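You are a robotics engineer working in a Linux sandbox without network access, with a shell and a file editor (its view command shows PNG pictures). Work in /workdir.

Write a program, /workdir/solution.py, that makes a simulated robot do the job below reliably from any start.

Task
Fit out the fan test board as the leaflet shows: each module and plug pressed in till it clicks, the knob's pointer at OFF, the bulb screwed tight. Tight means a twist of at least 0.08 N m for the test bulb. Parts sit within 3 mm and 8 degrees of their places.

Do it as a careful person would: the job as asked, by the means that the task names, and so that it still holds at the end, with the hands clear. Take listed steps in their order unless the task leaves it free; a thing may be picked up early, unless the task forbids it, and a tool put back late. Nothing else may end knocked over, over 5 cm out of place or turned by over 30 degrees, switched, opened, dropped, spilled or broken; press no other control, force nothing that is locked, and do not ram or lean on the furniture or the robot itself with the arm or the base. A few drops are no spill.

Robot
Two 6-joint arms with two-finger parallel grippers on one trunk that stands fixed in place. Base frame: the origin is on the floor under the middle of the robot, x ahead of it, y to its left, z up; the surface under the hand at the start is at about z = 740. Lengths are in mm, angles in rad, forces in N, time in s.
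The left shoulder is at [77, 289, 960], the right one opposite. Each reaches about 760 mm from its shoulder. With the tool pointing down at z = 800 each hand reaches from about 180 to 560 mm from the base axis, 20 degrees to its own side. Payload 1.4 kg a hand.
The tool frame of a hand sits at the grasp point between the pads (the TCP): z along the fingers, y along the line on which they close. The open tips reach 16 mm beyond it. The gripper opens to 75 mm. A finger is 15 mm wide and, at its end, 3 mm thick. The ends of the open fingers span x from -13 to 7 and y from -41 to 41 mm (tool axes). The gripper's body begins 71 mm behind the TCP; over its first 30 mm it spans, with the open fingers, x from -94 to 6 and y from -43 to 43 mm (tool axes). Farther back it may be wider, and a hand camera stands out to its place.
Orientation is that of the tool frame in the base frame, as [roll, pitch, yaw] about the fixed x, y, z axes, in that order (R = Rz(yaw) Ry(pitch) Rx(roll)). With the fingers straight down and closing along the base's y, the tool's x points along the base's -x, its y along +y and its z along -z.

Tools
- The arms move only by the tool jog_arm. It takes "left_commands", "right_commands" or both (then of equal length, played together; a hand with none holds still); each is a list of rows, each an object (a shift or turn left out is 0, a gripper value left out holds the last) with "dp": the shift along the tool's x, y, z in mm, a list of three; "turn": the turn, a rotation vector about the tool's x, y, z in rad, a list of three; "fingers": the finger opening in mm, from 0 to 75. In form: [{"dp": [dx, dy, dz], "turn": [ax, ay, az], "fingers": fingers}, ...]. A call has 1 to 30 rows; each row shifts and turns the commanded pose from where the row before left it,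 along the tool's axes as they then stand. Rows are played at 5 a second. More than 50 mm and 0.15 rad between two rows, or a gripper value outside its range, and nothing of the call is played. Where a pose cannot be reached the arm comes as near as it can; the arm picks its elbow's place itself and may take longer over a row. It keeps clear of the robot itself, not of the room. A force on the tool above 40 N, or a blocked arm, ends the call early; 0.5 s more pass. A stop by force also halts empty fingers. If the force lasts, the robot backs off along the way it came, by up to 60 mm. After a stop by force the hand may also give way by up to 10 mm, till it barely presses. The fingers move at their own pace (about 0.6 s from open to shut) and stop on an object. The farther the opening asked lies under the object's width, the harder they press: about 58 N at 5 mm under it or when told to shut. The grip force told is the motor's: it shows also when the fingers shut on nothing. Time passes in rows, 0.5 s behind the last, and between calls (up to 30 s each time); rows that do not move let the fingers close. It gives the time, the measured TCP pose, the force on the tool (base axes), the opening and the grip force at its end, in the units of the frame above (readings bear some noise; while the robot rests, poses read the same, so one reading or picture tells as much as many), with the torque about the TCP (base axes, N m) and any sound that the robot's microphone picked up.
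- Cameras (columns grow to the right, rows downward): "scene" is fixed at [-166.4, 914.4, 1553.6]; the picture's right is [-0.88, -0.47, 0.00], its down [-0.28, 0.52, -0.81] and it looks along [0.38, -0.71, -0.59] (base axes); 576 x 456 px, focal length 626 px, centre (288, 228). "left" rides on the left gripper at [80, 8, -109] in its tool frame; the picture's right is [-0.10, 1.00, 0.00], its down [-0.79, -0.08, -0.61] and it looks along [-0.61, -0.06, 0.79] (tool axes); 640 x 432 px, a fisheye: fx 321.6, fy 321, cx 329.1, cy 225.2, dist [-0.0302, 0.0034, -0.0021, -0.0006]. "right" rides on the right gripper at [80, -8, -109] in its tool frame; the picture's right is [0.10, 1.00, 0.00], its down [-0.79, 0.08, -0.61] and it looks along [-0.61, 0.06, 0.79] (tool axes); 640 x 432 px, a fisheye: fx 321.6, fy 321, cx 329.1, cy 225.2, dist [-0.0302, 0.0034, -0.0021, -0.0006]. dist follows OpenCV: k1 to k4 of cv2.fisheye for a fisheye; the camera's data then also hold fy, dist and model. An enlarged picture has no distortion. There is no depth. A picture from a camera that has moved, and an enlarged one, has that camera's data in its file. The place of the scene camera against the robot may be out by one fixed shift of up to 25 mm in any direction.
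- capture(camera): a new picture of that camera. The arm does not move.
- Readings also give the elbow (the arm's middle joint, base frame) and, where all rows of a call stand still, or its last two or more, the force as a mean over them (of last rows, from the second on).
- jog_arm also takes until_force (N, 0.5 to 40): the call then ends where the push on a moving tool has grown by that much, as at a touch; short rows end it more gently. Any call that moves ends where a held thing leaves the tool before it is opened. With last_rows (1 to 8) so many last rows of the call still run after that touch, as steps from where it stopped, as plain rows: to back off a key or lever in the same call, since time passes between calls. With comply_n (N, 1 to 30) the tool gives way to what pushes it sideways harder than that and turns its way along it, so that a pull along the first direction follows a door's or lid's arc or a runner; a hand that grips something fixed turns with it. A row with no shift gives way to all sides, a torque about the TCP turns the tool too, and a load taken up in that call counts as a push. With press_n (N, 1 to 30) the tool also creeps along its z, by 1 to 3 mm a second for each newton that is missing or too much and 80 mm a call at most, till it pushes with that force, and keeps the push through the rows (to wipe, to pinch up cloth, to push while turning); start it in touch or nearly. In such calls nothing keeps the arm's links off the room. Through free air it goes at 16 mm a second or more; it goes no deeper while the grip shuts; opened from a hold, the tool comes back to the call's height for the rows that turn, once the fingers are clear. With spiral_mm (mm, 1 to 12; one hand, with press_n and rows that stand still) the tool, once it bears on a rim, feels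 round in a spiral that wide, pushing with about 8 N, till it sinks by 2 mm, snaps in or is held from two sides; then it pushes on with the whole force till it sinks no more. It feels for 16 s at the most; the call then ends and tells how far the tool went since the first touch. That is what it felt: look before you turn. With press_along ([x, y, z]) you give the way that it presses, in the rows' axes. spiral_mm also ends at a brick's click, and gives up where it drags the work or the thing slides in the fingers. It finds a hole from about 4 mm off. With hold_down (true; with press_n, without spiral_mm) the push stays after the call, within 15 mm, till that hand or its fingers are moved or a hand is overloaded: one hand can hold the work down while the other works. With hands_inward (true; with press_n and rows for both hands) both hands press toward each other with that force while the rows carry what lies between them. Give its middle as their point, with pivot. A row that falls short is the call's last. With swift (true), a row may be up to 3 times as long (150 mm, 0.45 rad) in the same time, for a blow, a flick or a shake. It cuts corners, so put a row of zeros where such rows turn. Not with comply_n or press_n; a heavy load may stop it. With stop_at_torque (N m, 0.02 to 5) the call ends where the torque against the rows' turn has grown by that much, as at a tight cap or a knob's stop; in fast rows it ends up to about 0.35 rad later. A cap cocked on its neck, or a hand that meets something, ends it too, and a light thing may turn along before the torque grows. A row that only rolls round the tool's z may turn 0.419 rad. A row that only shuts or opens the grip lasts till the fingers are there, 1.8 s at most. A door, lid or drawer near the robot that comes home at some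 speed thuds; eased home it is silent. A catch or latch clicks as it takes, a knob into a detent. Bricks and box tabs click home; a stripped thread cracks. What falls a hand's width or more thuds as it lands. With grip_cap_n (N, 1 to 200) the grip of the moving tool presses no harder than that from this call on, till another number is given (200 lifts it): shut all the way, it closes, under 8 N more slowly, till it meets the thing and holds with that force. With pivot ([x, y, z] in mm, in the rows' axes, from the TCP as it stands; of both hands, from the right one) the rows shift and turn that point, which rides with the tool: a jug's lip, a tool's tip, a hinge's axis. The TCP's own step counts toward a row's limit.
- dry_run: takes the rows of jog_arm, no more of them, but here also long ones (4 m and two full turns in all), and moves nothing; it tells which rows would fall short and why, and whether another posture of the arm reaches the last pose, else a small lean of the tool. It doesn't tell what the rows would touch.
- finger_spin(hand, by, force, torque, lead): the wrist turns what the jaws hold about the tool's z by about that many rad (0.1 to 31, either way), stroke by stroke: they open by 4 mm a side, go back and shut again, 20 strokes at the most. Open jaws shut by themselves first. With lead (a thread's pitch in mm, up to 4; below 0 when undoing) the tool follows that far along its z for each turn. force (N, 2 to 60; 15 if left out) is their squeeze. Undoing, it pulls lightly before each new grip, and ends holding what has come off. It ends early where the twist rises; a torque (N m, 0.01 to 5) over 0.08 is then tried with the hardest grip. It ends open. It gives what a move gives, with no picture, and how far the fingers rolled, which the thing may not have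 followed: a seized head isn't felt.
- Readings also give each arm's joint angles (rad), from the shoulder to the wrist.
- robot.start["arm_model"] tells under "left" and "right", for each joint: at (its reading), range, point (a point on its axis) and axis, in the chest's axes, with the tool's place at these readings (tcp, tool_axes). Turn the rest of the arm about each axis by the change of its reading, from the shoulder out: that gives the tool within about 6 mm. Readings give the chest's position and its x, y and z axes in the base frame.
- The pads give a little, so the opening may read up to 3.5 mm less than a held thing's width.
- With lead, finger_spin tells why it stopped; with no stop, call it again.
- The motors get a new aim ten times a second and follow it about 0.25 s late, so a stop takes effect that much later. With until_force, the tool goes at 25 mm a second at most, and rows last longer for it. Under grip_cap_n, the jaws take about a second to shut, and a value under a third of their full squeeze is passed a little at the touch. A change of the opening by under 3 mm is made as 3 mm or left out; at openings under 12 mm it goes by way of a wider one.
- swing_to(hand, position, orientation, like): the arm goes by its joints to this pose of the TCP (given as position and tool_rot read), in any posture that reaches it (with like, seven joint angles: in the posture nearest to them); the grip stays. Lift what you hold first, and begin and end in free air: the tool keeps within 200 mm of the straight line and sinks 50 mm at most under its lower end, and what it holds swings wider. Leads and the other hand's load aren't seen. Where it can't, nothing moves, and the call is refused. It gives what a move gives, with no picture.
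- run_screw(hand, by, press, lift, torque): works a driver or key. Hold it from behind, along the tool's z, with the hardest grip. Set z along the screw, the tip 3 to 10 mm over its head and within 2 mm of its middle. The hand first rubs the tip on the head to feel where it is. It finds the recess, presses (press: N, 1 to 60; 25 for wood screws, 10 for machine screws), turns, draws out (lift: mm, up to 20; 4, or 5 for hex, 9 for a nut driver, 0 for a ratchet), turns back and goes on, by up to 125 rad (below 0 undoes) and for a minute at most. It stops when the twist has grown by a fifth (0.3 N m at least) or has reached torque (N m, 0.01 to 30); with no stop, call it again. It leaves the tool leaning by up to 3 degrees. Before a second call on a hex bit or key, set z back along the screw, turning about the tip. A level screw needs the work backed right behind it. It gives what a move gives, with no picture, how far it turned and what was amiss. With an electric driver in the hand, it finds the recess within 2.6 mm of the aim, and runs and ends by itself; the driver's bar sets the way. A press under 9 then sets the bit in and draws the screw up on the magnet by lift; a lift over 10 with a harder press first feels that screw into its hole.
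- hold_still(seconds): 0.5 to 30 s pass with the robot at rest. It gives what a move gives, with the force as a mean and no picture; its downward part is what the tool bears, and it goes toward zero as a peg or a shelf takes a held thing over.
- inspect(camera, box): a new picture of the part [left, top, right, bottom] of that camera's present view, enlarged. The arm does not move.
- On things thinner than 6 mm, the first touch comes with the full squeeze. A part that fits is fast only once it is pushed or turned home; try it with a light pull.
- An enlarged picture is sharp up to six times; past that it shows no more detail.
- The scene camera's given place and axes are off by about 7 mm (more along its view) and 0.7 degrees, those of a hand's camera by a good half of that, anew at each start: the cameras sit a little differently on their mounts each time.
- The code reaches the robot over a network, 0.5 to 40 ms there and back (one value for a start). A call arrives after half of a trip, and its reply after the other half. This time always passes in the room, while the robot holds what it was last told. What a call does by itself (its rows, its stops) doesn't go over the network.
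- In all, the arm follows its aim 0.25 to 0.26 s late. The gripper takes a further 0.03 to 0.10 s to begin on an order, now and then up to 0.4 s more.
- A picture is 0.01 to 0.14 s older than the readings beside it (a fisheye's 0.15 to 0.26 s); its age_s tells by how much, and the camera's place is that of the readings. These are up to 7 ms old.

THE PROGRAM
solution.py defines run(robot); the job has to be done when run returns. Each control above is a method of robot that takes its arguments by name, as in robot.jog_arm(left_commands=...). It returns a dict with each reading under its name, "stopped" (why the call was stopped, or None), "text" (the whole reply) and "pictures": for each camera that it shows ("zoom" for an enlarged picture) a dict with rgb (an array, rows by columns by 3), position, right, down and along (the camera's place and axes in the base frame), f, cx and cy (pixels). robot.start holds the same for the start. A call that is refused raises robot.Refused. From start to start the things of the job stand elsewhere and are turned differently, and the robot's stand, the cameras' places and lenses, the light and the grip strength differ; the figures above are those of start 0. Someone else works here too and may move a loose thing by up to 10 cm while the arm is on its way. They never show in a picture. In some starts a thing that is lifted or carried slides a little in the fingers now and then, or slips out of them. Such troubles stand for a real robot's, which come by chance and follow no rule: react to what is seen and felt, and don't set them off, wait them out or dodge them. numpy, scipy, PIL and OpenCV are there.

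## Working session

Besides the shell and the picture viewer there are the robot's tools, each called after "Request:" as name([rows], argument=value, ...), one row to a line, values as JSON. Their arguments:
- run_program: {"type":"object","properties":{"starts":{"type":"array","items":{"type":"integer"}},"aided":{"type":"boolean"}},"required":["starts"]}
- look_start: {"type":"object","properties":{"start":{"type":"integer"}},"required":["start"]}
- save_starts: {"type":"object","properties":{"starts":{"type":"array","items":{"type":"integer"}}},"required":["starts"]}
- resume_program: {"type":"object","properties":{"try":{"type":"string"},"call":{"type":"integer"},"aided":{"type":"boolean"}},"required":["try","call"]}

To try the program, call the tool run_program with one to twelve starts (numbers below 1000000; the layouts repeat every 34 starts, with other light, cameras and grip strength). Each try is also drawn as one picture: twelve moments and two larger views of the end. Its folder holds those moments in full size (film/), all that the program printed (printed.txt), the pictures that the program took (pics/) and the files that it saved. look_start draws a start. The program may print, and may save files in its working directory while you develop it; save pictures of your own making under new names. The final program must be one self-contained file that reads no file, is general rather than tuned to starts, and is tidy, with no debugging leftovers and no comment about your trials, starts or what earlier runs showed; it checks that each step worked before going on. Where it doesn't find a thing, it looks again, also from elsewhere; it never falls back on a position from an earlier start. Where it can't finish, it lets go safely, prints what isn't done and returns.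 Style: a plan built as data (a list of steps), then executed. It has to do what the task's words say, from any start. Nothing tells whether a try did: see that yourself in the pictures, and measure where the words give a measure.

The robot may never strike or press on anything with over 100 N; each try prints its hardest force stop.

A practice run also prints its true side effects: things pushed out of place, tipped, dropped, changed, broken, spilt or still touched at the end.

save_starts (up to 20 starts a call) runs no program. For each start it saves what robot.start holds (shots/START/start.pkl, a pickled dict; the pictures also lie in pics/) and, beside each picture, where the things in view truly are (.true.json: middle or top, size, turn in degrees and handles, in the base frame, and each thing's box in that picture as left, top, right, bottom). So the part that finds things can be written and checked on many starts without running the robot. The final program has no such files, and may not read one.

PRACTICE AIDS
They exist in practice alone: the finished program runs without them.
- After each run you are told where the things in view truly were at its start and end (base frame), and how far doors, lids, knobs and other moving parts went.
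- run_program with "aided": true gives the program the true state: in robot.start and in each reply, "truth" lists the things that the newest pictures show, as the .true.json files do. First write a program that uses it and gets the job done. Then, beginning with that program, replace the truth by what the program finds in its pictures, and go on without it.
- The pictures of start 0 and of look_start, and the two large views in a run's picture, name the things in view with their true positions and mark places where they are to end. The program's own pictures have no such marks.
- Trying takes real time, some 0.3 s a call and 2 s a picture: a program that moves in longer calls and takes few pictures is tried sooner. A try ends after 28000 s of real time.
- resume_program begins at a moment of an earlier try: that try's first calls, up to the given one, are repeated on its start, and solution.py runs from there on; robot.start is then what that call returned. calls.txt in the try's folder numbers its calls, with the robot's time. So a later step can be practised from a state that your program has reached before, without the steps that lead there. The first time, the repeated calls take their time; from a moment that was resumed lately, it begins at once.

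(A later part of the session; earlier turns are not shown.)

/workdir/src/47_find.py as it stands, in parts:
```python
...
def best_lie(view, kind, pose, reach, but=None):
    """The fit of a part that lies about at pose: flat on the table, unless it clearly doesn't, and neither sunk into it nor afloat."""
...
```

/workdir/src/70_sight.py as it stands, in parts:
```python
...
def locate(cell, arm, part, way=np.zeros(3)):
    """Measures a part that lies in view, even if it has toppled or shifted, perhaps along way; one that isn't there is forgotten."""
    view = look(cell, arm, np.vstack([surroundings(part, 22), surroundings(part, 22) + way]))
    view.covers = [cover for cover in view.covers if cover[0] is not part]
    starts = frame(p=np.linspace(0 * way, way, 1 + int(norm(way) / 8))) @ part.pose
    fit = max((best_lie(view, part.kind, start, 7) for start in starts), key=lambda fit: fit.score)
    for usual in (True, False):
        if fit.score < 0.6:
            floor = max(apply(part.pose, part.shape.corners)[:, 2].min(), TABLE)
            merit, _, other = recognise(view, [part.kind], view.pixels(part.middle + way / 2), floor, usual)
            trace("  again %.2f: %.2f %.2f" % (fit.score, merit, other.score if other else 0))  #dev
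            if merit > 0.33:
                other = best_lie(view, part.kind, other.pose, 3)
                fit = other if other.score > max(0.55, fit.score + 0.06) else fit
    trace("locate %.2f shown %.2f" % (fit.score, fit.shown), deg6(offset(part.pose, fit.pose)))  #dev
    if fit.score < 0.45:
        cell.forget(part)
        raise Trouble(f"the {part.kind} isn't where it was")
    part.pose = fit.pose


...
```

```bash
cd /workdir; cat src/75_hands.py src/77_fit.py
```

```text
# ---------------------------------------------------------------- taking, handing over and laying down

def squeeze(part):
    return 25 if part.kind == "bulb" else 200


def opening(cell, arm, part, tool, width):
    """The opening at which the fingers have most room between a part and its neighbours."""
    gaps = np.minimum(width + np.arange(4, 17, 2), 75)
    centres, radii = hand_balls(np.repeat(tool[None], len(gaps), 0), gaps, arm.side)
    room = clearance(centres[:, radii == 0] + 4 * UP, 0, cell.around(part), 9)
    return gaps[np.minimum(room, (gaps - width) / 2).argmax()]


def hover(cell, part, grip):
    """Brings a hand, open, to where it starts for a grip."""
    arm, tool = grip.arm, part.pose @ grip.tool
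    cell.travel(arm, arm.reach(frame(p=45 * grip.back) @ tool), opening(cell, arm, part, tool, grip.width))


def straddle(arm, part, tool):
    """Gets the fingers round a part that is as wide as they open: one goes down first, and shoves the part against itself."""
    across, tips = tool[:3, 1], apply(tool, [0, 0, 14])
    lift = apply(part.pose, part.shape.corners)[:, 2].max() - apply(tool, FINGER_POINTS)[:, 2].min() - 0.5
    rolled = frame(turn(0.14 * np.cross(UP, across)), tips + lift * UP + 3.5 * across) @ frame(p=-tips) @ tool
    arm.glide(shift(z=14) @ rolled)
    arm.settle(shift(z=14) @ rolled, mm=(1, 1, 3), degrees=(1, 1, 2), tries=3)
    arm.glide(rolled, 35)
    arm.settle(rolled, mm=(1.5, 1.5, 1), degrees=(1, 1, 2), tries=3)
    trace("rolled", deg6(offset(rolled, arm.tool)))  #dev
    arm.glide(frame(p=-8 * across) @ rolled, 20)
    trace("shoved", deg6(offset(frame(p=-8 * across) @ rolled, arm.tool)))  #dev
    part.pose = frame(p=-7 * across) @ part.pose
    arm.glide(frame(p=-7.5 * across) @ tool, 20)


def close_on(part, grip, force):
    """Goes in from where the hand hovers and grips the part."""
    arm, tool, wide = grip.arm, part.pose @ grip.tool, grip.arm.gap
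    if grip.width > WIDE:
        straddle(arm, part, tool)
    else:
        near = frame(p=np.clip((arm.tool - tool)[:3, 3] @ grip.back, 0, 17) * grip.back) @ tool
        arm.glide(near)
        arm.settle(near, mm=max(0.15 * (wide - grip.width), 0.6) + 3 * abs(grip.back), degrees=(2, 2, 2), tries=3)
        arm.glide(tool, 35)
    short = arm.settle(part.pose @ grip.tool, mm=(1.3, 1.3, 1), degrees=(2.5, 2.5, 2.5), tries=3)
    trace("at grip", deg6(offset(part.pose @ grip.tool, arm.tool)), arm.gap, grip.width)  #dev
    if short > 4:
        raise Trouble(f"the fingers can't get round the {part.kind}")
    arm.grip(grip.width - 14, force)
    if not -5.5 < arm.gap - grip.width < 2.5:
        trace("gap", arm.gap)  #dev
        arm.grip(wide)
        raise Trouble(f"the fingers missed the {part.kind}")
    astray = twist_of(inv(arm.tool) @ part.pose @ grip.tool) * [1, 0, 1, 0, 1, 0]
    arm.part, arm.held, arm.first_held, arm.pinched, arm.strikes = part, twist(astray) @ inv(grip.tool), None, arm.gap, 0


def carried_over(part, grip, before):
    """The same grip on a part that has been measured anew, if that has changed little but a round one's roll; else None."""
    roll = heading(part.pose[:3, :2].T @ before[:3, 0]) * (part.kind in ROUND)
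    tool = frame(rz(roll)) @ grip.tool
    change = offset(before @ grip.tool, part.pose @ tool)
    reached = np.isfinite(grip.arm.model.joints(part.pose @ tool)).all()
    return grip._replace(tool=tool) if reached and norm(change[:3]) < 4 and norm(change[3:]) < 0.1 else None


def take(cell, part, grip, choose):
    """Hovers over a part and measures it till the grip, as choose renews it, suits where the part lies; then picks it up."""
    for looks in range(6):
        arm, tool, cell.tried = grip.arm, part.pose @ grip.tool, grip
        trace(part.kind, arm.hand, "cost %.1f" % grip.cost, desc(tool), "w%.0f" % grip.width, "" if grip.back is UP else "FETCH")  #dev
        cell.park(cell.other(arm))
        eye = apply(tool, arm.model.mount[:3, 3]) + 45 * grip.back
        points = apply(part.pose, part.shape.points[part.shape.seen_from(apply(inv(part.pose), eye))[0][::5]])
        hidden = unhidden(points, eye, [(t, -1) for t in cell.around(part)]).mean() < 0.7
        if not (hidden and not looks and vantage(cell, arm, points, [220, 300], lambda rays: rays[:, 2], part)):
            hover(cell, part, grip)
            if hidden and looks or looks == 5:
                break
        before = part.pose
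        locate(cell, arm, part)
        renewed = carried_over(part, grip, before) if looks else None
        grip = renewed or choose(grip)
        if grip.cost > FETCH + 1:
            raise Trouble(f"no grip on the {part.kind} as it lies")
        change = offset(arm.tool, frame(p=45 * grip.back) @ part.pose @ grip.tool)
        if grip.arm is arm and norm(change[:3]) < 12 and norm(change[3:]) < 0.2 and arm.gap > min(grip.width + 3, 73):
            break
    cell.tried = grip
    close_on(part, grip, squeeze(part))
    grip.arm.glide(frame(p=45 * grip.back) @ grip.arm.tool)
    check_held(cell, grip.arm)


def size_up(cell, arm, part, way=np.zeros(3)):
    """Measures a part from where it shows best, if the arm can get there; it may have shifted along way."""
    points = apply(part.pose, part.shape.corners[::5])
    if vantage(cell, arm, np.vstack([points, points + way]), [220, 300], lambda rays: rays[:, 2], part):
        locate(cell, arm, part, way)


def shove(cell, part):
    """Pushes a part that no grip can take to where it is easier to get at."""
    arm = cell.arms[int(part.middle[1] < 0)]
    cell.park(cell.other(arm))
    size_up(cell, arm, part)
    push = best_push(cell, part)
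    if push is None:
        raise Trouble(f"no way to take the {part.kind}")
    arm, bias = push.arm, np.zeros(3)
    cell.park(cell.other(arm))
    cell.travel(arm, arm.reach(shift(z=45) @ push.start), 0)
    for height in (15, 0):
        arm.glide(shift(z=height) @ push.start, 35)
        arm.settle(shift(z=height) @ push.start, mm=(1.5, 1.5, 2), degrees=(2, 2, 2), tries=3)
    trace("push from", deg6(offset(push.start, arm.tool)))  #dev
    for goal in frame(p=np.linspace(0 * push.stroke, push.stroke, 2 + int(norm(push.stroke) / 8))[1:]) @ push.start:
        arm.glide(frame(p=bias) @ goal, 25)
        bias = np.clip(bias + 0.6 * (goal - arm.tool)[:3, 3], -6, 6)
        trace("push", deg6(offset(goal, arm.tool)))  #dev
    arm.glide(shift(z=4) @ frame(p=-6 * unit(push.way)) @ arm.tool, 25)
    withdraw(arm)
    size_up(cell, arm, part, push.way)


def release(cell, arm):
    part, arm.part = arm.part, None
    arm.grip(min(opening(cell, arm, part, arm.tool, arm.gap + 1.5), arm.gap + 11))


def withdraw(arm):
    """Lifts the hand, as nearly straight up along its pads as it can reach."""
    ways = [frame(p=up * way_up(arm.tool)) @ arm.tool @ shift(z=-back) for up, back in ((45, 0), (32, 0), (22, 15), (10, 30), (0, 35))]
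    arm.glide(next((way for way in ways if np.isfinite(arm.model.joints(way)).all()), arm.tool))


def put_down(cell, arm, goal):
    """Sets the held part down at the pose goal and lets go."""
    part = arm.part
    cell.park(cell.other(arm))
    cell.travel(arm, arm.reach(shift(z=30) @ goal @ inv(arm.held)))
    check_held(cell, arm)
    arm.glide(shift(z=6) @ goal @ inv(arm.held))
    arm.settle(shift(z=6) @ goal, arm.held, mm=(2.5, 2.5, 3), degrees=(1, 1, 3), tries=2)
    for _ in range(3):
        height = part.pose[2, 3]
        arm.glide(shift(z=goal[2, 3] - 4 - height) @ arm.tool, 30)
        if height - part.pose[2, 3] < 1.5 or part.pose[2, 3] < goal[2, 3] + 0.3:
            break
    trace("put", deg6(offset(goal, part.pose)))  #dev
    pose = shift(*(part.pose - goal)[:2, 3]) @ goal
    release(cell, arm)
    part.pose = pose
    cell.shun()
    withdraw(arm)


def hand_over(cell, giver, grip, pose):
    """Holds the part out at pose, where the other hand takes it with that grip."""
    part, taker = giver.part, grip.arm
    cell.park(taker)
    cell.travel(giver, giver.reach(pose @ inv(giver.held)))
    before = part.middle
    check_held(cell, giver)
    if norm(part.middle - before) > 2.5:
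        return
    grip = grip._replace(back=-(part.pose @ grip.tool)[:3, 2])
    cell.travel(taker, taker.reach(part.pose @ grip.tool @ shift(z=-45)), grip.width + 9)
    view = look(cell, taker, surroundings(part, 20))
    fit = fit_shape([view], part.shape, part.pose, level_prior(part.shape, part.pose, 2, 1.5), 4, but=part)
    trace("offered %.2f shown %.2f" % (fit.score, fit.shown), deg6(offset(part.pose, fit.pose)), desc(giver.tool), desc(taker.tool))  #dev
    if fit.score < 0.45:
        fit_held(giver, [view], giver.tool)
        raise Trouble(f"the {part.kind} sits otherwise in the fingers")
    part.pose = fit.pose
    close_on(part, grip, squeeze(part))
    release(cell, giver)
    giver.glide(giver.tool @ shift(z=-45))
    cell.park(giver)
    check_held(cell, taker)


# ---------------------------------------------------------------- pressing in and screwing

def press(arm, pose, aim, force):
    """Leans on the held part, which is at pose, straight down with force N; then eases off, or the robot would take the arm for blocked."""
    q = arm.reach(pose @ inv(aim))
    rest, full = arm.holding(q), arm.pushing(q, force, aim[:3, 3])
    arm.send([(arm.command + full) / 2, full, full, full, rest + (full - rest) * 0.1 / max(abs(full - rest).max(), 0.1)])


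def land(arm, rim, aim):
    """Lets the held part down by the shoulder alone, which keeps it on its line, and tells whether it went in."""
    arm.nudge(np.eye(6)[1] * ((arm.tool @ aim - rim)[2, 3] + 2.5) / -arm.slopes(aim[:3, 3])[2, 1])
    for force in (7, 13):
        press(arm, shift(z=-1) @ arm.tool @ aim, aim, force)
        trace("leaned", deg6(offset(rim, arm.tool @ aim)))  #dev
        if (rim - arm.tool @ aim)[2, 3] > 2.5:
            return True
    return False


def enter(cell, arm, seat):
    """Lines the held part up over its seat and starts it in."""
    part, watching, misses = arm.part, False, 0
    loose = np.array([1, 1, 1, 1, 1, 1 if LOOKS[part.kind][1] else 0.15])
    for _ in range(20):
        goals, costs = seatings(cell, arm, seat)
        if np.isinf(costs).all():
            return
        rim = shift(z=seat.depth) @ goals[np.argmin(costs + 0.4 * norm(turn_of(goals[:, :3, :3] @ part.pose[:3, :3].T)))]
        off = offset(part.pose, rim) * loose
        if norm(off[:2]) > 15 or norm(off[3:]) > 0.2:
            cell.park(cell.other(arm))
            cell.travel(arm, arm.reach(shift(z=20) @ rim @ inv(arm.held)))
            watching = False
        if not watching and (part.kind == "capacitor" or misses > 1):
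            watching = watch(cell, arm)
        aim = sight(cell, arm, watching)
        if in_seat(part, seat):
            arm.held = aim
            return
        sweep = arm.slopes(aim[:3, 3])[:3, 1]
        low = shift(*(4 * sweep / sweep[2])) @ rim
        off = offset(part.pose, low) * loose
        trace("seen", deg6(-off))  #dev
        if norm(off[:2]) > 15 or norm(off[3:]) > 0.2:
            continue
        if norm(off[:2]) > 5 or norm(off[3:]) > 0.08:
            arm.glide(shift(z=max(-off[2], 3)) @ low @ inv(aim), 40)
        far = norm(off[:3]) > 4 or norm(off[3:]) > 0.05
        if far:
            arm.glide(low @ inv(aim), 40)
        before = arm.tool @ aim
        worst = arm.settle(low, aim, (0.35, 0.35, 2.2), (1.5, 1.5, 0.7 / loose[5]), 4, sweep[:2] / sweep[2])
        trace("settled %.1f" % worst, deg6(offset(low, arm.tool @ aim)))  #dev
        if far or norm(offset(before, arm.tool @ aim)[:2]) > 1.5 or worst > 1.7:
            continue
        if land(arm, rim, aim):
            arm.held = aim
            part.pose = arm.tool @ aim
            return
        misses += 1
        arm.send([arm.holding(arm.q)])
        sight(cell, arm, watching)  #dev
        trace("missed", deg6(offset(rim, part.pose)))  #dev
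        arm.glide(shift(z=6) @ arm.tool, 35)
        if misses == 6:
            break
    raise Trouble(f"the {part.kind} won't enter")


def grip_seated(cell, part, seat, grip, force):
    """Grips a part that stands in its seat; gives how high that is, and the seat's pose as the arm reads it."""
    arm = grip.arm
    if np.isinf(grip.cost):
        raise Trouble(f"no grip on the {part.kind} in its seat")
    if norm(offset(arm.tool, seat.pose @ grip.tool) * [1, 1, 0.5, 100, 100, 100]) > 20:
        cell.park(cell.other(arm))
        hover(cell, Thing(part.kind, shift(z=(part.pose - seat.pose)[2, 3]) @ seat.pose), grip)
    height, reading = measure_seated(cell, arm, part, seat)
    heart = apply(grip.tool, [0, 0, 10])[2] * UP
    part.pose = reading @ frame(p=apply(part.pose, heart) - apply(seat.pose, heart)) @ seat.pose
    close_on(part, grip, force)
    return height, reading @ seat.pose


def press_home(cell, part, seat):
    """Presses a part that is in its seat till it clicks, and lets go. Where the click or the depth is amiss, the camera has to decide."""
    for attempt in range(3):
        arm = cell.holder(part)
        if not arm:
            prospects = Prospects(cell, part, seat)
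            grip = prospects.grip(prospects.seated + prospects.costs + np.where(prospects.widths < WIDE, 0, 5))
            arm = grip.arm
            grip_seated(cell, part, seat, grip, 200)
        goal, aim = nearest_twin(part, seat), arm.held
        arm.glide(goal @ inv(aim), 35)
        for force in (13, 20, 25, 29, 33):
            if cell.clicks < cell.due:
                with suppress(Trouble):
                    press(arm, goal, aim, force)
                trace("F", force, deg6(offset(goal, arm.tool @ aim)), cell.clicks - cell.due, arm.reply["stopped"] or "")  #dev
                if force == 20 and cell.clicks < cell.due and (part.pose - goal)[2, 3] > seat.depth - 4.5:
                    arm.send([arm.holding(arm.q)])
                    arm.glide(shift(z=12) @ arm.tool, 35)
                    raise Trouble(f"the {part.kind} is caught on the rim")
        height = (part.pose - goal)[2, 3]
        arm.send([arm.holding(arm.reach(shift(z=height * (height > 3.2)) @ goal @ inv(aim)))] * 2)
        clicked, height = cell.clicks >= cell.due, (part.pose - goal)[2, 3]
        home = clicked and height < 3.2
        if not home:
            with suppress(Trouble):
                height = measure_seated(cell, arm, part, seat)[0]
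            home = height < (2 if clicked else 0.8 * attempt if attempt else -np.inf)
        release(cell, arm)
        cell.park(cell.other(arm))
        withdraw(arm)
        if home:
            cell.due = cell.clicks
            return
        trace("!!! not home", clicked, height)  #dev
        cell.due = max(cell.due, cell.clicks + 1)
    raise Trouble(f"the {part.kind} hasn't clicked home, and stands {height:.1f} mm high")


def stroke(cell, arm, part, axis, force, bite=80):
    """Turns the gripped bulb clockwise about the upright line through axis, so many degrees at a go, till the room ends or the bulb holds back.

    Lets go; gives the way back, and whether the bulb held back.
    """
    path = frame(p=axis) @ frame(rz(np.radians(np.arange(0, -81, -5)))) @ frame(p=-axis) @ arm.tool
    free = np.isfinite(grip_costs(cell.around(part), arm, path, arm.gap + 8, 1, 2))
    path, done, held_back = (shift(z=-0.04 * np.arange(len(path))) @ path)[:np.r_[free, False].argmin()], 0, False
    arm.part = None
    while done < len(path) - 1 and not held_back:
        arm.follow(arm.reach(path[done:done + bite // 5 + 1]), 75, force=force)
        done = min(done + bite // 5, len(path) - 1)
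        off = offset(path[done], arm.tool)
        held_back = off[5] > math.radians(0.6) or norm(off[:2]) > 3.5
        trace("stroke", 5 * done, deg6(off), cell.clicks - cell.due)  #dev
    arm.grip(arm.gap + 15)
    return path[done::-1], held_back


def screw_tight(cell, part, seat):
    """Turns the bulb that is in its holder till it goes no deeper and the lightly gripping fingers slip round it."""
    arm, heights, turned, slips = cell.holder(part), [], [0], 0
    if arm:
        cell.park(cell.other(arm))
        press(arm, shift(z=-4) @ part.pose, arm.held, 7)
        arm.send([arm.holding(arm.q)] * 2)
        stroke(cell, arm, part, seat.pose[:3, 3], 5)
        withdraw(arm)
    grip = Prospects(cell, part, seat).screwing_grip()
    arm, grip = grip.arm, grip._replace(tool=grip.tool @ shift(x=3.5))
    for _ in range(40):
        height, place = grip_seated(cell, part, seat, grip, 8)
        heights.append(height)
        stalled = [turned[-1] - angle for before, angle in zip(heights, turned) if before - height < 0.15 + 0.002 * (turned[-1] - angle)]
        if height < 2 and max(stalled) > (130 if slips < 3 else 35):
            release(cell, arm)
            return withdraw(arm)
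        lean = (place - part.pose)[:3, 3] * [1, 1, 0]
        if norm(lean) > 0.8:
            arm.settle(frame(p=lean) @ arm.tool, mm=(0.5, 0.5, 3), degrees=(2.5, 2.5, 4), tries=4)
        back, held_back = stroke(cell, arm, part, place[:3, 3], 5 if height > 5 else 1, 80 if height > 2.4 else 20)
        slips = (slips + 1) * held_back
        turned.append(turned[-1] + 5 * len(back) - 5)
        if len(back) > 1:
            arm.follow(arm.reach(back), 140)
    raise Trouble("the bulb doesn't come tight")
```

```bash
cd /workdir; cat > dev/_e.py <<'EOF'
from dev.ed import *
sub("src/70_sight.py", """            if merit > 0.33:
                other = best_lie(view, part.kind, other.pose, 3)
                fit = other if other.score > max(0.55, fit.score + 0.06) else fit
""", """            if merit > 0.38 and other.score > 0.62:
                fit = max(fit, best_lie(view, part.kind, other.pose, 3), key=lambda fit: fit.score)
""")
EOF
python3 -m dev._e; cat dev/c7.py; cat dev/lib.py; cat dev/t_log.py; ls runs | tail -14; ls runs/032_start17 | head -20
```

```text
"""calibration shots of a run: score, joints, residual"""
from dev.rv import *
np.set_printoptions(precision=1,suppress=True,linewidth=170)
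for run in sys.argv[1:]:
    L,V=views(run,0,92);b=L['board'];print(run)
    for v in V[1:]:
        m=v.shot;M=Calibration(SIDES[m['hand']],L['errors'][m['hand']]);f=find_board(v);seen=inv(v.camera)@f.pose
        r=twist_of(inv(b)@M.tool(m['q'])@M.mount@seen)
        print('%3.0f'%m['time'],m['hand'][0],'%.2f/%.2f'%(f.score,f.shown),np.degrees(m['q']).round(0),np.r_[r[:3],np.degrees(r[3:])])
import sys,glob,pickle,json,time,os
sys.path.insert(0,'/workdir'); sys.path.insert(0,'/workdir/dev')
for _f in sorted(glob.glob('/workdir/src/[0-9]*.py')):
    exec(compile(open(_f).read(),_f,'exec'))
from mont import mont
trace=print
def desc(T):
    z=T[:3,2];return '%d@%d%s'%(np.degrees(np.arccos(min(1,-z[2]))),np.degrees(heading(z)) if z[2]>-.999 else np.degrees(heading(-T[:3,0])),'h' if T[2,0]>.05 else '')
def deg6(x): return np.r_[x[:3],np.degrees(x[3:])]
np.set_printoptions(precision=2,suppress=True,linewidth=170)
def campose(p):
    u,_,v=np.linalg.svd(np.c_[p['right'],p['down'],p['along']]);return frame(u@v,p['position'])
def draw(view,items,gamma=0.7,scale=1,crop=None):
    im=(255*(view.rgb[...,::-1]/255.)**gamma).astype(np.uint8)
    if scale!=1: im=cv2.resize(im,None,fx=scale,fy=scale,interpolation=cv2.INTER_CUBIC)
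    im=np.ascontiguousarray(im);allp=[]
    for it in items:
        shape,pose=it[:2];col=it[2] if len(it)>2 else (0,0,255)
        idx,_=shape.seen_from(apply(inv(pose),view.camera[:3,3]))
        P=apply(pose,shape.points[idx]);ok=view.shows(P,but=it[3] if len(it)>3 else None)
        uv=(view.pixels(P)+.5)*scale-.5;allp.append(uv)
        for (u,v),o in zip(uv,ok):
            if o: cv2.circle(im,(int(round(u*8)),int(round(v*8))),6,col,-1,cv2.LINE_AA,3)
    if crop:
        uv=np.vstack(allp);c=(uv.min(0)+uv.max(0))/2;r=(uv.max(0)-uv.min(0)).max()*.6
        M=np.array([[crop/2/r,0,crop/2-c[0]*crop/2/r],[0,crop/2/r,crop/2-c[1]*crop/2/r]])
        im=cv2.warpAffine(im,M,(crop,crop),flags=cv2.INTER_AREA)
    return im
def show6(T): return np.r_[T[:3,3],np.degrees(turn_of(T[:3,:3]))]
def load_shots(run):
    L=pickle.load(open(run+'/log.pkl','rb'));files=sorted(glob.glob(run+'/pics/*_zoom.png'),key=lambda f:int(f.split('/')[-1].split('_')[0]))
    out=[]
    for m,f in zip(L['shots'],files):
        j=json.load(open(f[:-3]+'json'));j['rgb']=np.ascontiguousarray(cv2.imread(f)[...,::-1]);j.update(f=m['f'],cx=m['cx'],cy=m['cy'])
        out.append((Shot(j,m['hand'],m['q'],m['play'],m['gap']),m['tag']))
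    return L,out
def mkview(models,s,covers=()):
    T=models[s.hand].tool(s.q)
    v=View(s.picture,T@models[s.hand].mount,finger_covers(T,s.gap,1.0),(1,1,1));v.covers=list(covers);return v
Shot=namedtuple("Shot","picture hand q play gap")


import pickle,time,os
np.set_printoptions(precision=1,suppress=True,linewidth=170)
LOG={'shots':[],'calls':[],'notes':[]}
def show6(T): return np.r_[T[:3,3],np.degrees(turn_of(T[:3,:3]))]
def deg6(x): return np.r_[x[:3],np.degrees(x[3:])]
_shoot=Arm.shoot;_note=Arm.note;TAG=[''];NOW=[0];_print=print;TRACE=open('trace.txt','w')
def trace(*a): _print('%4.0f'%NOW[0],*a,file=TRACE,flush=True)
def print(*a): _print('%4.0f'%NOW[0],*a,flush=True);trace('!!!',*a)
def desc(T):
    z=T[:3,2];return '%d@%d%s'%(np.degrees(np.arccos(min(1,-z[2]))),np.degrees(heading(z)) if z[2]>-.999 else np.degrees(heading(-T[:3,0])),'h' if T[2,0]>.05 else '')
def shoot(arm,pts):
    v=_shoot(arm,pts);LOG['shots'].append(dict(hand=arm.hand,q=arm.q,gap=arm.gap,tag=TAG[0],f=v.f,cx=v.middle[0]+.5,cy=v.middle[1]+.5,time=NOW[0],call=len(LOG['calls']),camera=v.camera,white=arm.white,
        parts=[(t.kind,t.pose) for t in CELL[0].parts] if CELL else [],part=CELL[0].parts.index(arm.part) if arm.part else None));v.shot=LOG['shots'][-1];return v
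_move=View.move
def move(v,m): _move(v,m);v.shot['camera']=v.camera
View.move=move
CELL=[];_init=Cell.__init__
def init(c,robot): _init(c,robot);CELL[:]=[c]
Cell.__init__=init
def note(arm,reply,idle=False):
    _note(arm,reply,idle);NOW[0]=reply['time_s']
    if reply.get('heard') and reply['heard']!='snap': trace('HEARD',reply['heard'])
    LOG['calls'].append(dict(hand=arm.hand,tag=TAG[0],cmd=arm.command,q=arm.q,reply={k:v for k,v in reply.items() if k not in('pictures','truth','text')}))
Arm.shoot=shoot;Arm.note=note
START=os.getcwd().split('start')[-1];_set_up=set_up;USE_CACHE=False
def set_up(c):
    f='/workdir/tmp/found%s.pkl'%START
    if USE_CACHE and os.path.exists(f):
        b,R,F,E,W=pickle.load(open(f,'rb'));c.board=b
        for a in c.arms:
            a.model=Calibration(a.side,E[a.hand]);a.anchor()
            if isinstance(W,dict): a.white=W[a.hand]
        c.fixed=furniture(b)+[Thing(n,p,RACKS[n][1]) for n,p in R];c.parts=[Thing(n,p) for n,p in F]
    else:
        _set_up(c)
        pickle.dump((c.board,[(t.kind,t.pose) for t in c.fixed if t.kind in RACKS],[(t.kind,t.pose) for t in c.parts],{a.hand:a.model.errors for a in c.arms},{a.hand:a.white for a in c.arms}),open('found.pkl','wb'))
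    LOG['errors']={a.hand:a.model.errors for a in c.arms};LOG['board']=c.board;LOG['racks']=[(t.kind,t.pose) for t in c.fixed if t.kind in RACKS]
_run=run
def run(robot):
    try: _run(robot)
    finally:
        import resource;c=CELL[0];LOG['errors']={a.hand:a.model.errors for a in c.arms};LOG['board']=c.board
        pickle.dump(LOG,open('log.pkl','wb'));print('cpu %.0f rss %d clicks %d'%(time.process_time(),resource.getrusage(0).ru_maxrss/1000,c.clicks))
031_start1
031_start6
032_start0
032_start1
032_start11
032_start12
032_start17
032_start18
032_start19
032_start2
032_start5
032_start6
032_start7
032_start9
calls.txt
film
film.png
found.pkl
log.pkl
pics
printed.txt
solution.py
trace.txt
```

```bash
cd /workdir; cat src/47_find.py src/30_vision.py
```

```text
# ---------------------------------------------------------------- finding parts in pictures

def level_prior(shape, pose, mm, degrees):
    """Information on a shape's pose whose middle is known to so many mm and degrees along the base's axes."""
    A = adjoint(frame(pose[:3, :3]) @ frame(p=-shape.centre))
    return A.T @ stiffness(mm, degrees) @ A


def lying_prior(kind, pose, mm, degrees):
    """The same for a part, which may also have rolled if it is round."""
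    return np.linalg.inv(np.linalg.inv(level_prior(SHAPES[kind], pose, mm, degrees)) + np.diag([0] * 5 + [0.03 * (kind in ROUND)]))


def ridges(view, k):
    """How much of an edge lies near each pixel of a level, for eight directions, with a border of 64 pixels."""
    if k not in view.maps:
        gx, gy = (cv2.Sobel(view.level(k), cv2.CV_32F, *axes, scale=1 / 8) for axes in ((1, 0), (0, 1)))
        a, b = (gx * gx - gy * gy).sum(2), 2 * (gx * gy).sum(2)
        power = np.hypot(a, b) + 1e-6
        sharp = power / (power + (0.022 * (view.level(k)[..., 0] + 14)) ** 2) * np.sqrt(power / cv2.dilate(power, np.ones((5, 5))))
        maps = []
        for angle in np.arange(8) * np.pi / 4:
            ridge = cv2.dilate(sharp * np.maximum((a * math.cos(angle) + b * math.sin(angle)) / power, 0) ** 2, np.ones((3, 3)))
            maps.append(np.pad(cv2.GaussianBlur(ridge, (0, 0), 0.8) - 0.5 * cv2.blur(ridge, (19, 19)), 64))
        view.maps[k] = np.float16(maps)
    return view.maps[k]


def tints(view):
    """Hue and brightness against the table near by, at half the size."""
    if "tints" not in view.maps:
        rgb = cv2.pyrDown(view.rgb.astype(np.float32)) / view.white + 1
        bright = rgb.mean(2, keepdims=True)
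        wood = np.exp(-np.square((rgb / bright - TABLE_HUE) / 0.05).sum(2, keepdims=True)) + 1e-4
        coarse = cv2.GaussianBlur(cv2.resize(np.dstack([bright * wood, wood]), (40, 40), interpolation=cv2.INTER_AREA), (0, 0), 5)
        light = cv2.resize(coarse[..., 0] / coarse[..., 1], rgb.shape[1::-1])
        view.maps["tints"] = np.float32(np.dstack([rgb / bright, np.log(bright[..., 0] / light)]))
    return view.maps["tints"]


@cache
def core(shape):
    """Points well inside a shape."""
    points = grid(*np.linspace(shape.low, shape.high, 11).T)
    points = points[shape.distance(points) < -3.5]
    return points[np.linspace(0, len(points) - 1, 40).astype(int)]


def colour_match(view, kind, pose):
    """From 0 to 1, how well the picture has the kind's colour where the part would be."""
    uv = np.clip(view.pixels(apply(pose, core(SHAPES[kind]))), 0, view.size - 1).astype(int) // 2
    seen, colour = tints(view)[uv[:, 1], uv[:, 0]], np.array(LOOKS[kind][0])
    hue = colour[:3] - 1
    share = np.clip((seen[:, :3] - 1) @ hue / (hue @ hue), 0.65, 1.4)
    astray = norm(seen[:, :3] - 1 - share[:, None] * hue) / (0.055 + 0.13 * norm(hue))
    lighter = seen[:, 3] - math.log(colour[3])
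    dark = np.where(lighter > 0, lighter / (0.22 if colour[3] > 0.85 else 0.4), lighter / (0.3 if colour[3] > 0.85 else 0.9))
    return np.sort(np.exp(-0.5 * (astray ** 2 + dark ** 2)))[16:].mean()


@cache
def outline(shape, direction):
    """A few edge samples that show from a direction."""
    index = shape.seen_from(shape.centre + 350 * unit(np.array(direction, float)))[0]
    total = np.cumsum(shape.weights[index])
    return index[np.searchsorted(total, (np.arange(64) + 0.5) / 64 * total[-1])]


def slide(view, shape, poses, reach):
    """Shifts each pose, level and by up to reach mm, to where its edges lie best; gives the scores and the poses."""
    middles = apply(poses, shape.centre)
    scale = view.f / norm(middles[0] - view.eye)
    k = int(np.clip(round(math.log2(scale / 0.85)), 0, 3))
    index = np.array([outline(shape, tuple(d)) for d in np.rint(4 * unit(apply(inv(poses), view.eye) - shape.centre)).tolist()])
    uv, ahead = (view.pixels(apply(poses, shape.points[index] + s * shape.tangents[index])) / 2 ** k for s in (0, 1))
    maps = ridges(view, k)
    height, width = maps.shape[1:]
    span = min(int(reach * scale / 2 ** k), 30)
    offsets = grid(*[np.arange(-span, span + 1, 2)] * 2).astype(int)
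    cells = np.clip(np.rint(uv) + 64, 31, [width - 32, height - 32]).astype(int)
    slants = (np.rint(heading(ahead - uv) / (np.pi / 8)).astype(int) + 4) % 8
    scores = maps.take(((slants * height + cells[..., 1]) * width + cells[..., 0])[..., None] + offsets @ [1, width]).mean(1, dtype=np.float32)
    moved = view.ground(view.pixels(middles) + offsets[scores.argmax(1)] * 2 ** k, middles[:, 2:])
    return scores.max(1), frame(p=moved - middles) @ poses


def guesses(view, kind, lies, uv, floor):
    """For each way in which a part may lie, how well it explains what shows round a pixel, the kind and the pose."""
    found, shape = [], SHAPES[kind]
    for rest in lies:
        upright = abs(rest[2, 2]) > 0.99
        count = 1 if upright and not LOOKS[kind][1] else 26 // (LOOKS[kind][1] if upright else 1)
        place = view.ground(uv, floor + apply(rest, shape.centre)[2]) * [1, 1, 0] + floor * UP
        scores, poses = slide(view, shape, frame(rz(np.arange(count) * np.pi / 13), place) @ rest, 0.8 * shape.radius + 3)
        pose = poses[scores.argmax()]
        found.append((scores.max() * (0.25 + colour_match(view, kind, pose)), kind, pose))
    return found


def credit(view, kind, fit):
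    """From 0 to 1, how far a fit is to be believed."""
    return fit.score * (0.35 + 0.65 * colour_match(view, kind, fit.pose)) * min(1, fit.shown + 0.35) * (SHAPES[kind].radius / 30) ** 0.15


def recognise(view, kinds, uv, floor=TABLE, usual=True):
    """The credit, kind and fit of the part that shows round a pixel, lying in a usual way or in any."""
    ranked, best = [], (0, None, None)
    for kind in kinds:
        found = guesses(view, kind, rests(kind)[:1 + (kind in ("bulb", "capacitor", "fuse carrier")) if usual else None], uv, floor)
        if not usual and max(guess[0] for guess in found) > 0.24:
            found = guesses(view, kind, rests(kind, True), uv, floor)
        ranked += found
    ranked.sort(key=lambda guess: -guess[0])
    for rank, kind, pose in ranked[:4 if usual else 9]:
        if rank > max(0.2 if usual else 0.27, 0.62 * ranked[0][0]):
            prior = lying_prior(kind, pose, (5, 5, 1.5 if usual else 8), (4, 4, 12) if usual else 12)
            fit = fit_shape([view], SHAPES[kind], pose, prior, 4.5, most=120)
            best = max(best, (credit(view, kind, fit), kind, fit), key=lambda entry: entry[0])
    return best


def best_turn(views, kind, pose, prior, but=None, margin=0.0):
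    """The best fit among the turns of a part about its own axis that look nearly alike; another turn has to win by margin."""
    count = {"knob": 12, "capacitor": 6, "bulb": 1}.get(kind, 2 if LOOKS[kind][1] == 1 else 1)
    turns = frame(rz(np.arange(count) * 2 * np.pi / max(LOOKS[kind][1], 1) / count))
    fits = [fit_shape(views, SHAPES[kind], pose @ T, adjoint(T).T @ prior @ adjoint(T), 2.5, but=but) for T in turns]
    return max(fits, key=lambda fit: fit.score + margin * (fit is fits[0]))


def best_lie(view, kind, pose, reach, but=None):
    """The fit of a part that lies about at pose: flat on the table, unless it clearly doesn't, and neither sunk into it nor afloat."""
    def merit(fit, bonus):
        corners = apply(fit.pose, shape.corners)
        height = corners[:, 2].min() - TABLE
        gap = min(height, clearance(corners, 0, [thing for thing, _ in view.covers]))
        return fit.score + bonus - 0.06 * max(-3 - height, gap - 3, 0)

    shape, options = SHAPES[kind], [(pose, (4, 4, 3), (4, 4, 10), 0)]
    for rest in rests(kind):
        up = max(likenesses(kind) @ rest[2, :3] @ pose[:3, :3].T, key=lambda up: up[2])
        if up[2] > 0.82:
            R = turn(unit(np.cross(up, UP)) * math.acos(min(up[2], 1))) @ pose[:3, :3]
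            place = view.ground(view.pixels(apply(pose, shape.centre)), TABLE + apply(rest, shape.centre)[2])
            flat = stood(shape, R, [*place[:2], TABLE])
            options += [(flat, (5, 5, 1.2), (0.6, 0.6, 10), 0.15), (flat, (5, 5, 0.1), (0.3, 0.3, 10), 0.11)]
    fits = [fit_shape([view], shape, start, lying_prior(kind, start, mm, degrees), reach, but=but) for start, mm, degrees, _ in options]
    fit, (_, mm, degrees, _) = max(zip(fits, options), key=lambda pair: merit(pair[0], pair[1][3]))
    return best_turn([view], kind, fit.pose, lying_prior(kind, fit.pose, mm, degrees), but)


def second_look(views, first, kind, fit):
    """The credit and the pose of a part, fitted in the view first, in the views that show it best from another side."""
    shape, again = SHAPES[kind], []
    middle = apply(fit.pose, shape.centre)
    ray = unit(middle - first.eye)
    worth = np.array([view.edges(shape, fit.pose, 40)[1] * min(norm(np.cross(ray, unit(middle - view.eye))), 0.25) for view in views])
    prior = np.linalg.inv(np.linalg.inv(fit.information + stiffness(8, 8)) + np.linalg.inv(level_prior(shape, fit.pose, 1.5, 1.5)))
    for k in np.argsort(-worth)[:min(2, (worth > 0.12).sum())]:
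        fits = [fit_shape([views[k]], shape, frame(p=depth * ray) @ fit.pose, prior, 4, most=120) for depth in (-7, 0, 7)]
        again += [(credit(views[k], kind, other), other.pose) for other in fits]
    return max(again, key=lambda entry: entry[0], default=(credit(first, kind, fit) - 0.1, fit.pose))


def paint(mask, view, shape, pose):
    corners = apply(pose, shape.corners)
    if len(corners) <= 8:
        corners = np.linspace(corners[:, None], corners, 12).reshape(-1, 3)
    corners = corners[apply(inv(view.camera), corners)[:, 2] > 15]
    if len(corners) > 2:
        cv2.fillConvexPoly(mask, cv2.convexHull(np.int32(view.pixels(corners) / 2)), 1)


def spots(view, explained):
    """Pixels round which there are edges that none of the explained things account for."""
    mask = np.zeros(view.level(1).shape[:2], np.uint8)
    for thing in explained:
        paint(mask, view, thing.shape, thing.pose)
    edges = np.maximum(np.float32(ridges(view, 1)[:, 64:-64, 64:-64]).max(0) - 0.3, 0) * (1 - cv2.dilate(mask, np.ones((7, 7))))
    size = view.f / (view.eye[2] - TABLE) / 2
    density = cv2.GaussianBlur(edges, (0, 0), 11 * size)
    peaks = (density == cv2.dilate(density, np.ones((int(16 * size) | 1,) * 2))) & (density > 0.025)
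    return np.argwhere(peaks)[:, ::-1] * 2.0


def seeds(views, board, explained):
    """Views with pixels round which a part may show; those that are seen most squarely come first."""
    found = []
    for view in views:
        for uv in spots(view, [t for t, _ in view.hand] + explained):
            place = view.ground(uv, TABLE + 15)
            if on_table(board, place, 10):
                found.append((unit(view.eye - place)[2] * min(1, np.minimum(uv, view.size - uv).min() / 70), view, uv))
    return [seed[1:] for seed in sorted(found, key=lambda seed: -seed[0])]


def find_parts(views, wanted, board, known, usual, least, ghosts=()):
    """Looks in the views for the wanted kinds, among all that the known things don't account for. Ghosts are places that have misled before."""
    def judge(view, uv):
        aboard = not usual and BOARD_BOX.distance(apply(inv(board), view.ground(uv[None], PLATE)))[0] < 25
        floors = [TABLE, PLATE - 8, PLATE + 8] if aboard else [TABLE]
        merit, kind, fit = max((recognise(view, sorted(set(wanted)), uv, floor, usual) for floor in floors), key=lambda entry: entry[0])
        if merit < 0.42:
            return 0, None
        support, pose = (merit, fit.pose) if usual and merit > 0.62 else second_look(views, view, kind, fit)
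        fit = best_lie(view, kind, pose, 3)
        part = Thing(kind, fit.pose)
        hollow = [*RACKS, "beam"] + ["board"] * int(part.middle[2] > PLATE - 4)
        free = clearance(apply(part.pose, core(part.shape)), 0, [t for t in known + found if t.kind not in hollow]) > -3
        borne = on_table(board, part.middle, -3) and clearance(apply(part.pose, part.shape.corners), 0, known + found) < 9
        merit = (credit(view, kind, fit) + support) / 2 - 0.06 * sum(norm(part.middle - ghost) < 20 for ghost in ghosts)
        trace("  seen", kind, "%.2f %.2f" % (merit, support), part.middle.round(), fit.pose[2, 2].round(2), free, borne) if 0.45 < merit < 0.62 or merit > 0.45 and not (free and borne) else 0  #dev
        return merit * free * borne, part

    found, wanted, results = [], list(wanted), {}
    solid = [t for t in known if t.kind not in ("table", "wall", "beam")]
    for view in views:
        view.covers = [(t, -1.0) for t in solid]
    places = seeds(views, board, [t for t in solid if t.kind not in RACKS and (usual or t.kind != "board")])
    for enough in np.arange(0.62, least - 0.001, -0.04):
        for n, (view, uv) in enumerate(places):
            if wanted and unhidden(view.ground(uv[None], TABLE), view.eye, [(t, 3) for t in found])[0]:
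                if n not in results or results[n][0] > enough or results[n][1] and results[n][1].kind not in wanted:
                    results[n] = judge(view, uv)
                if results[n][0] > enough:
                    found.append(results[n][1])
                    wanted.remove(found[-1].kind)
                    for other in views:
                        other.covers.append((found[-1], 0.5))
    return found


def find_racks(views, board):
    """The two racks to the right of the board."""
    racks = []
    for kind, (place, shape) in RACKS.items():
        guess = board @ shift(*place, TABLE - PLATE)
        fits = []
        for view in sorted(views, key=lambda view: -view.edges(shape, guess, 40)[1] - unit(view.eye - guess[:3, 3])[2])[:3]:
            scores, poses = slide(view, shape, guess @ frame(rz(np.radians(np.arange(-9, 10, 1.5)))), 30)
            pose = poses[scores.argmax()]
            fits.append(fit_shape([view], shape, pose, stiffness((5, 5, 0.7), (0.5, 0.5, 3)), 4))
        fit = max(fits, key=lambda fit: fit.score * fit.shown)
        racks.append(Thing(kind, fit.pose, shape) if fit.score > 0.45 else Thing(kind, guess, shape, 15))
    return racks


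# ---------------------------------------------------------------- fitting shapes to pictures

class View:
    """An undistorted picture with its camera's pose and the things that may hide part of it."""

    def __init__(self, picture, camera, hand, white):
        self.rgb, self.f, self.white = picture["rgb"], picture["f"], np.float32(white)
        self.middle = np.array([picture["cx"], picture["cy"]]) - 0.5
        self.size = np.array(self.rgb.shape[1::-1])
        self.camera, self.eye, self.hand, self.covers = camera, camera[:3, 3], hand, []
        self.levels, self.maps = {}, {}

    def level(self, k):
        """Brightness and two colour differences, at 1 / 2 ** k of the full size."""
        if k not in self.levels:
            if k:
                self.levels[k] = cv2.pyrDown(self.level(k - 1))
            else:
                smooth = cv2.GaussianBlur(self.rgb.astype(np.float32), (0, 0), 0.7)
                self.levels[k] = cv2.transform(smooth, OPPONENT)
        return self.levels[k]

    def pixels(self, points):
        c = apply(inv(self.camera), points)
        return c[..., :2] / np.maximum(c[..., 2:], 1) * self.f + self.middle

    def ground(self, uv, z):
        """The points at the height z that show at these pixels."""
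        rays = np.concatenate([(uv - self.middle) / self.f, np.ones_like(uv[..., :1])], -1) @ self.camera[:3, :3].T
        return self.eye + rays * ((z - self.eye[2]) / np.minimum(rays[..., 2:], -0.02))

    def shows(self, points, but=None):
        """Which points fall in the picture and are hidden by nothing."""
        uv = self.pixels(points)
        return ((uv > 3) & (uv < self.size - 4)).all(1) & unhidden(points, self.eye, self.hand + self.covers, but)

    def move(self, motion):
        """Puts the camera and its hand elsewhere."""
        self.camera = motion @ self.camera
        self.eye = self.camera[:3, 3]
        for thing, _ in self.hand:
            thing.pose = motion @ thing.pose

    def edges(self, shape, pose, most, but=None):
        """At most so many evenly spread edge samples of the shape that show, and the share that shows."""
        index, _ = shape.seen_from(apply(inv(pose), self.eye))
        if len(index) > most:
            total = np.cumsum(shape.weights[index])
            index = index[np.searchsorted(total, (np.arange(most) + 0.5) / most * total[-1])]
        good = self.shows(apply(pose, shape.points[index]), but=but)
        return index[good], good.mean() if len(good) else 0.0

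    def lines(self, shape, pose, index):
        """Pixels and normals of edge samples, and how a twist of the shape moves them along the normals."""
        T = inv(self.camera) @ pose
        local = shape.points[index]
        c, d = apply(T, local), shape.tangents[index] @ T[:3, :3].T
        flat = c[:, :2] / c[:, 2:]
        along = unit(d[:, :2] - flat * d[:, 2:])
        normal = np.c_[-along[:, 1], along[:, 0]]
        pull = (np.c_[normal, -(normal * flat).sum(1)] * self.f / c[:, 2:]) @ T[:3, :3]
        return flat * self.f + self.middle, normal, np.c_[pull, np.cross(local, pull)]

    def crossings(self, uv, normal, reach):
        """Offsets and strengths of the picture's edges across each line, within reach pixels."""
        k = int(np.clip(math.floor(math.log2(reach / 7)), 0, 3))
        step = 2 ** k * 0.7
        count = int(reach / step) + 2
        offsets = np.arange(-count, count + 1) * step
        along = np.c_[normal[:, 1], -normal[:, 0]] * 2 ** k * 1.3
        base = uv[:, None] + offsets[:, None] * normal[:, None]
        left, mid, right = (cv2.remap(self.level(k), ((base + s * along[:, None]) / 2 ** k).astype(np.float32), None,
                                      cv2.INTER_LINEAR, borderMode=cv2.BORDER_REPLICATE) for s in (-1, 0, 1))
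        profile = (left + mid + right) / 3
        across = np.linalg.norm(profile[:, 2:] - profile[:, :-2], axis=2) / 1.4
        aslant = np.linalg.norm(left - right, axis=2)[:, 2:-2] / 2.6
        a, b, c = across[:, :-2], across[:, 1:-1], across[:, 2:]
        peak = (b > a) & (b >= c)
        fine = np.where(peak, 0.5 * (a - c) / np.minimum(a - 2 * b + c, -1e-9), 0)
        grain = 0.022 * (profile[:, 2:-2, 0] + 14)
        strength = peak * b ** 2 / (b ** 2 + 4 * aslant ** 2 + grain ** 2) * np.sqrt(b / (b.max(1, keepdims=True) + 1e-9))
        return offsets[2:-2] + fine * step, strength


Fit = namedtuple("Fit", "pose score information shown")


def fit_shape(views, shape, pose, prior, reach, but=None, most=220, riders=()):
    """Refines a pose on the edges in the views, searching reach mm at first.

    prior is the information matrix of pose, in the shape's frame; riders are things that move with it.
    """
    members = [(shape, np.eye(4), but)] + [(t.shape, inv(pose) @ t.pose, t) for t in riders]
    T, score, shown, information = pose, 0.0, 0.0, np.zeros((6, 6))
    for stage, span in enumerate([reach * 0.45 ** k for k in range(6) if reach * 0.45 ** k > 0.55] + [0.5, 0.5]):
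        if stage % 2 == 0:
            samples = [[view.edges(s, T @ place, most if s is shape else 90, own) for s, place, own in members] for view in views]
            shown = max(sample[0][1] for sample in samples)
        rows = []
        for view, sample in zip(views, samples):
            lines = [view.lines(s, T @ place, index) for (s, place, _), (index, _) in zip(members, sample)]
            uv, normal = (np.vstack([line[k] for line in lines]) for k in (0, 1))
            if len(uv) >= 8:
                pixels = max(span * view.f / norm(apply(T, shape.centre) - view.eye), 2.2)
                slopes = np.vstack([line[2] @ adjoint(inv(member[1])) for line, member in zip(lines, members)])
                rows.append((slopes, *view.crossings(uv, normal, pixels * 1.3), pixels / 2))
        if not rows:
            return Fit(T, 0.0, np.zeros((6, 6)), 0.0)
        x, away = np.zeros(6), twist_of(inv(pose) @ T)
        for _ in range(5):
            information, push, hits = np.zeros((6, 6)), np.zeros(6), []
            for slopes, offsets, strength, sigma in rows:
                w = strength * np.exp(-0.5 * ((offsets - (slopes @ x)[:, None]) / sigma) ** 2)
                total = w.sum(1)
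                goal = (w * offsets).sum(1) / (total + 1e-9)
                weight = total / (total + 0.2) / (4 * sigma ** 2)
                information += slopes.T @ (slopes * weight[:, None])
                push += slopes.T @ (goal * weight)
                hits.append(w.max(1))
            x = np.linalg.solve(information + prior, push - prior @ away)
        T = T @ twist(x)
        score = float(np.concatenate(hits).mean())
    return Fit(T, score, information, shown)
```

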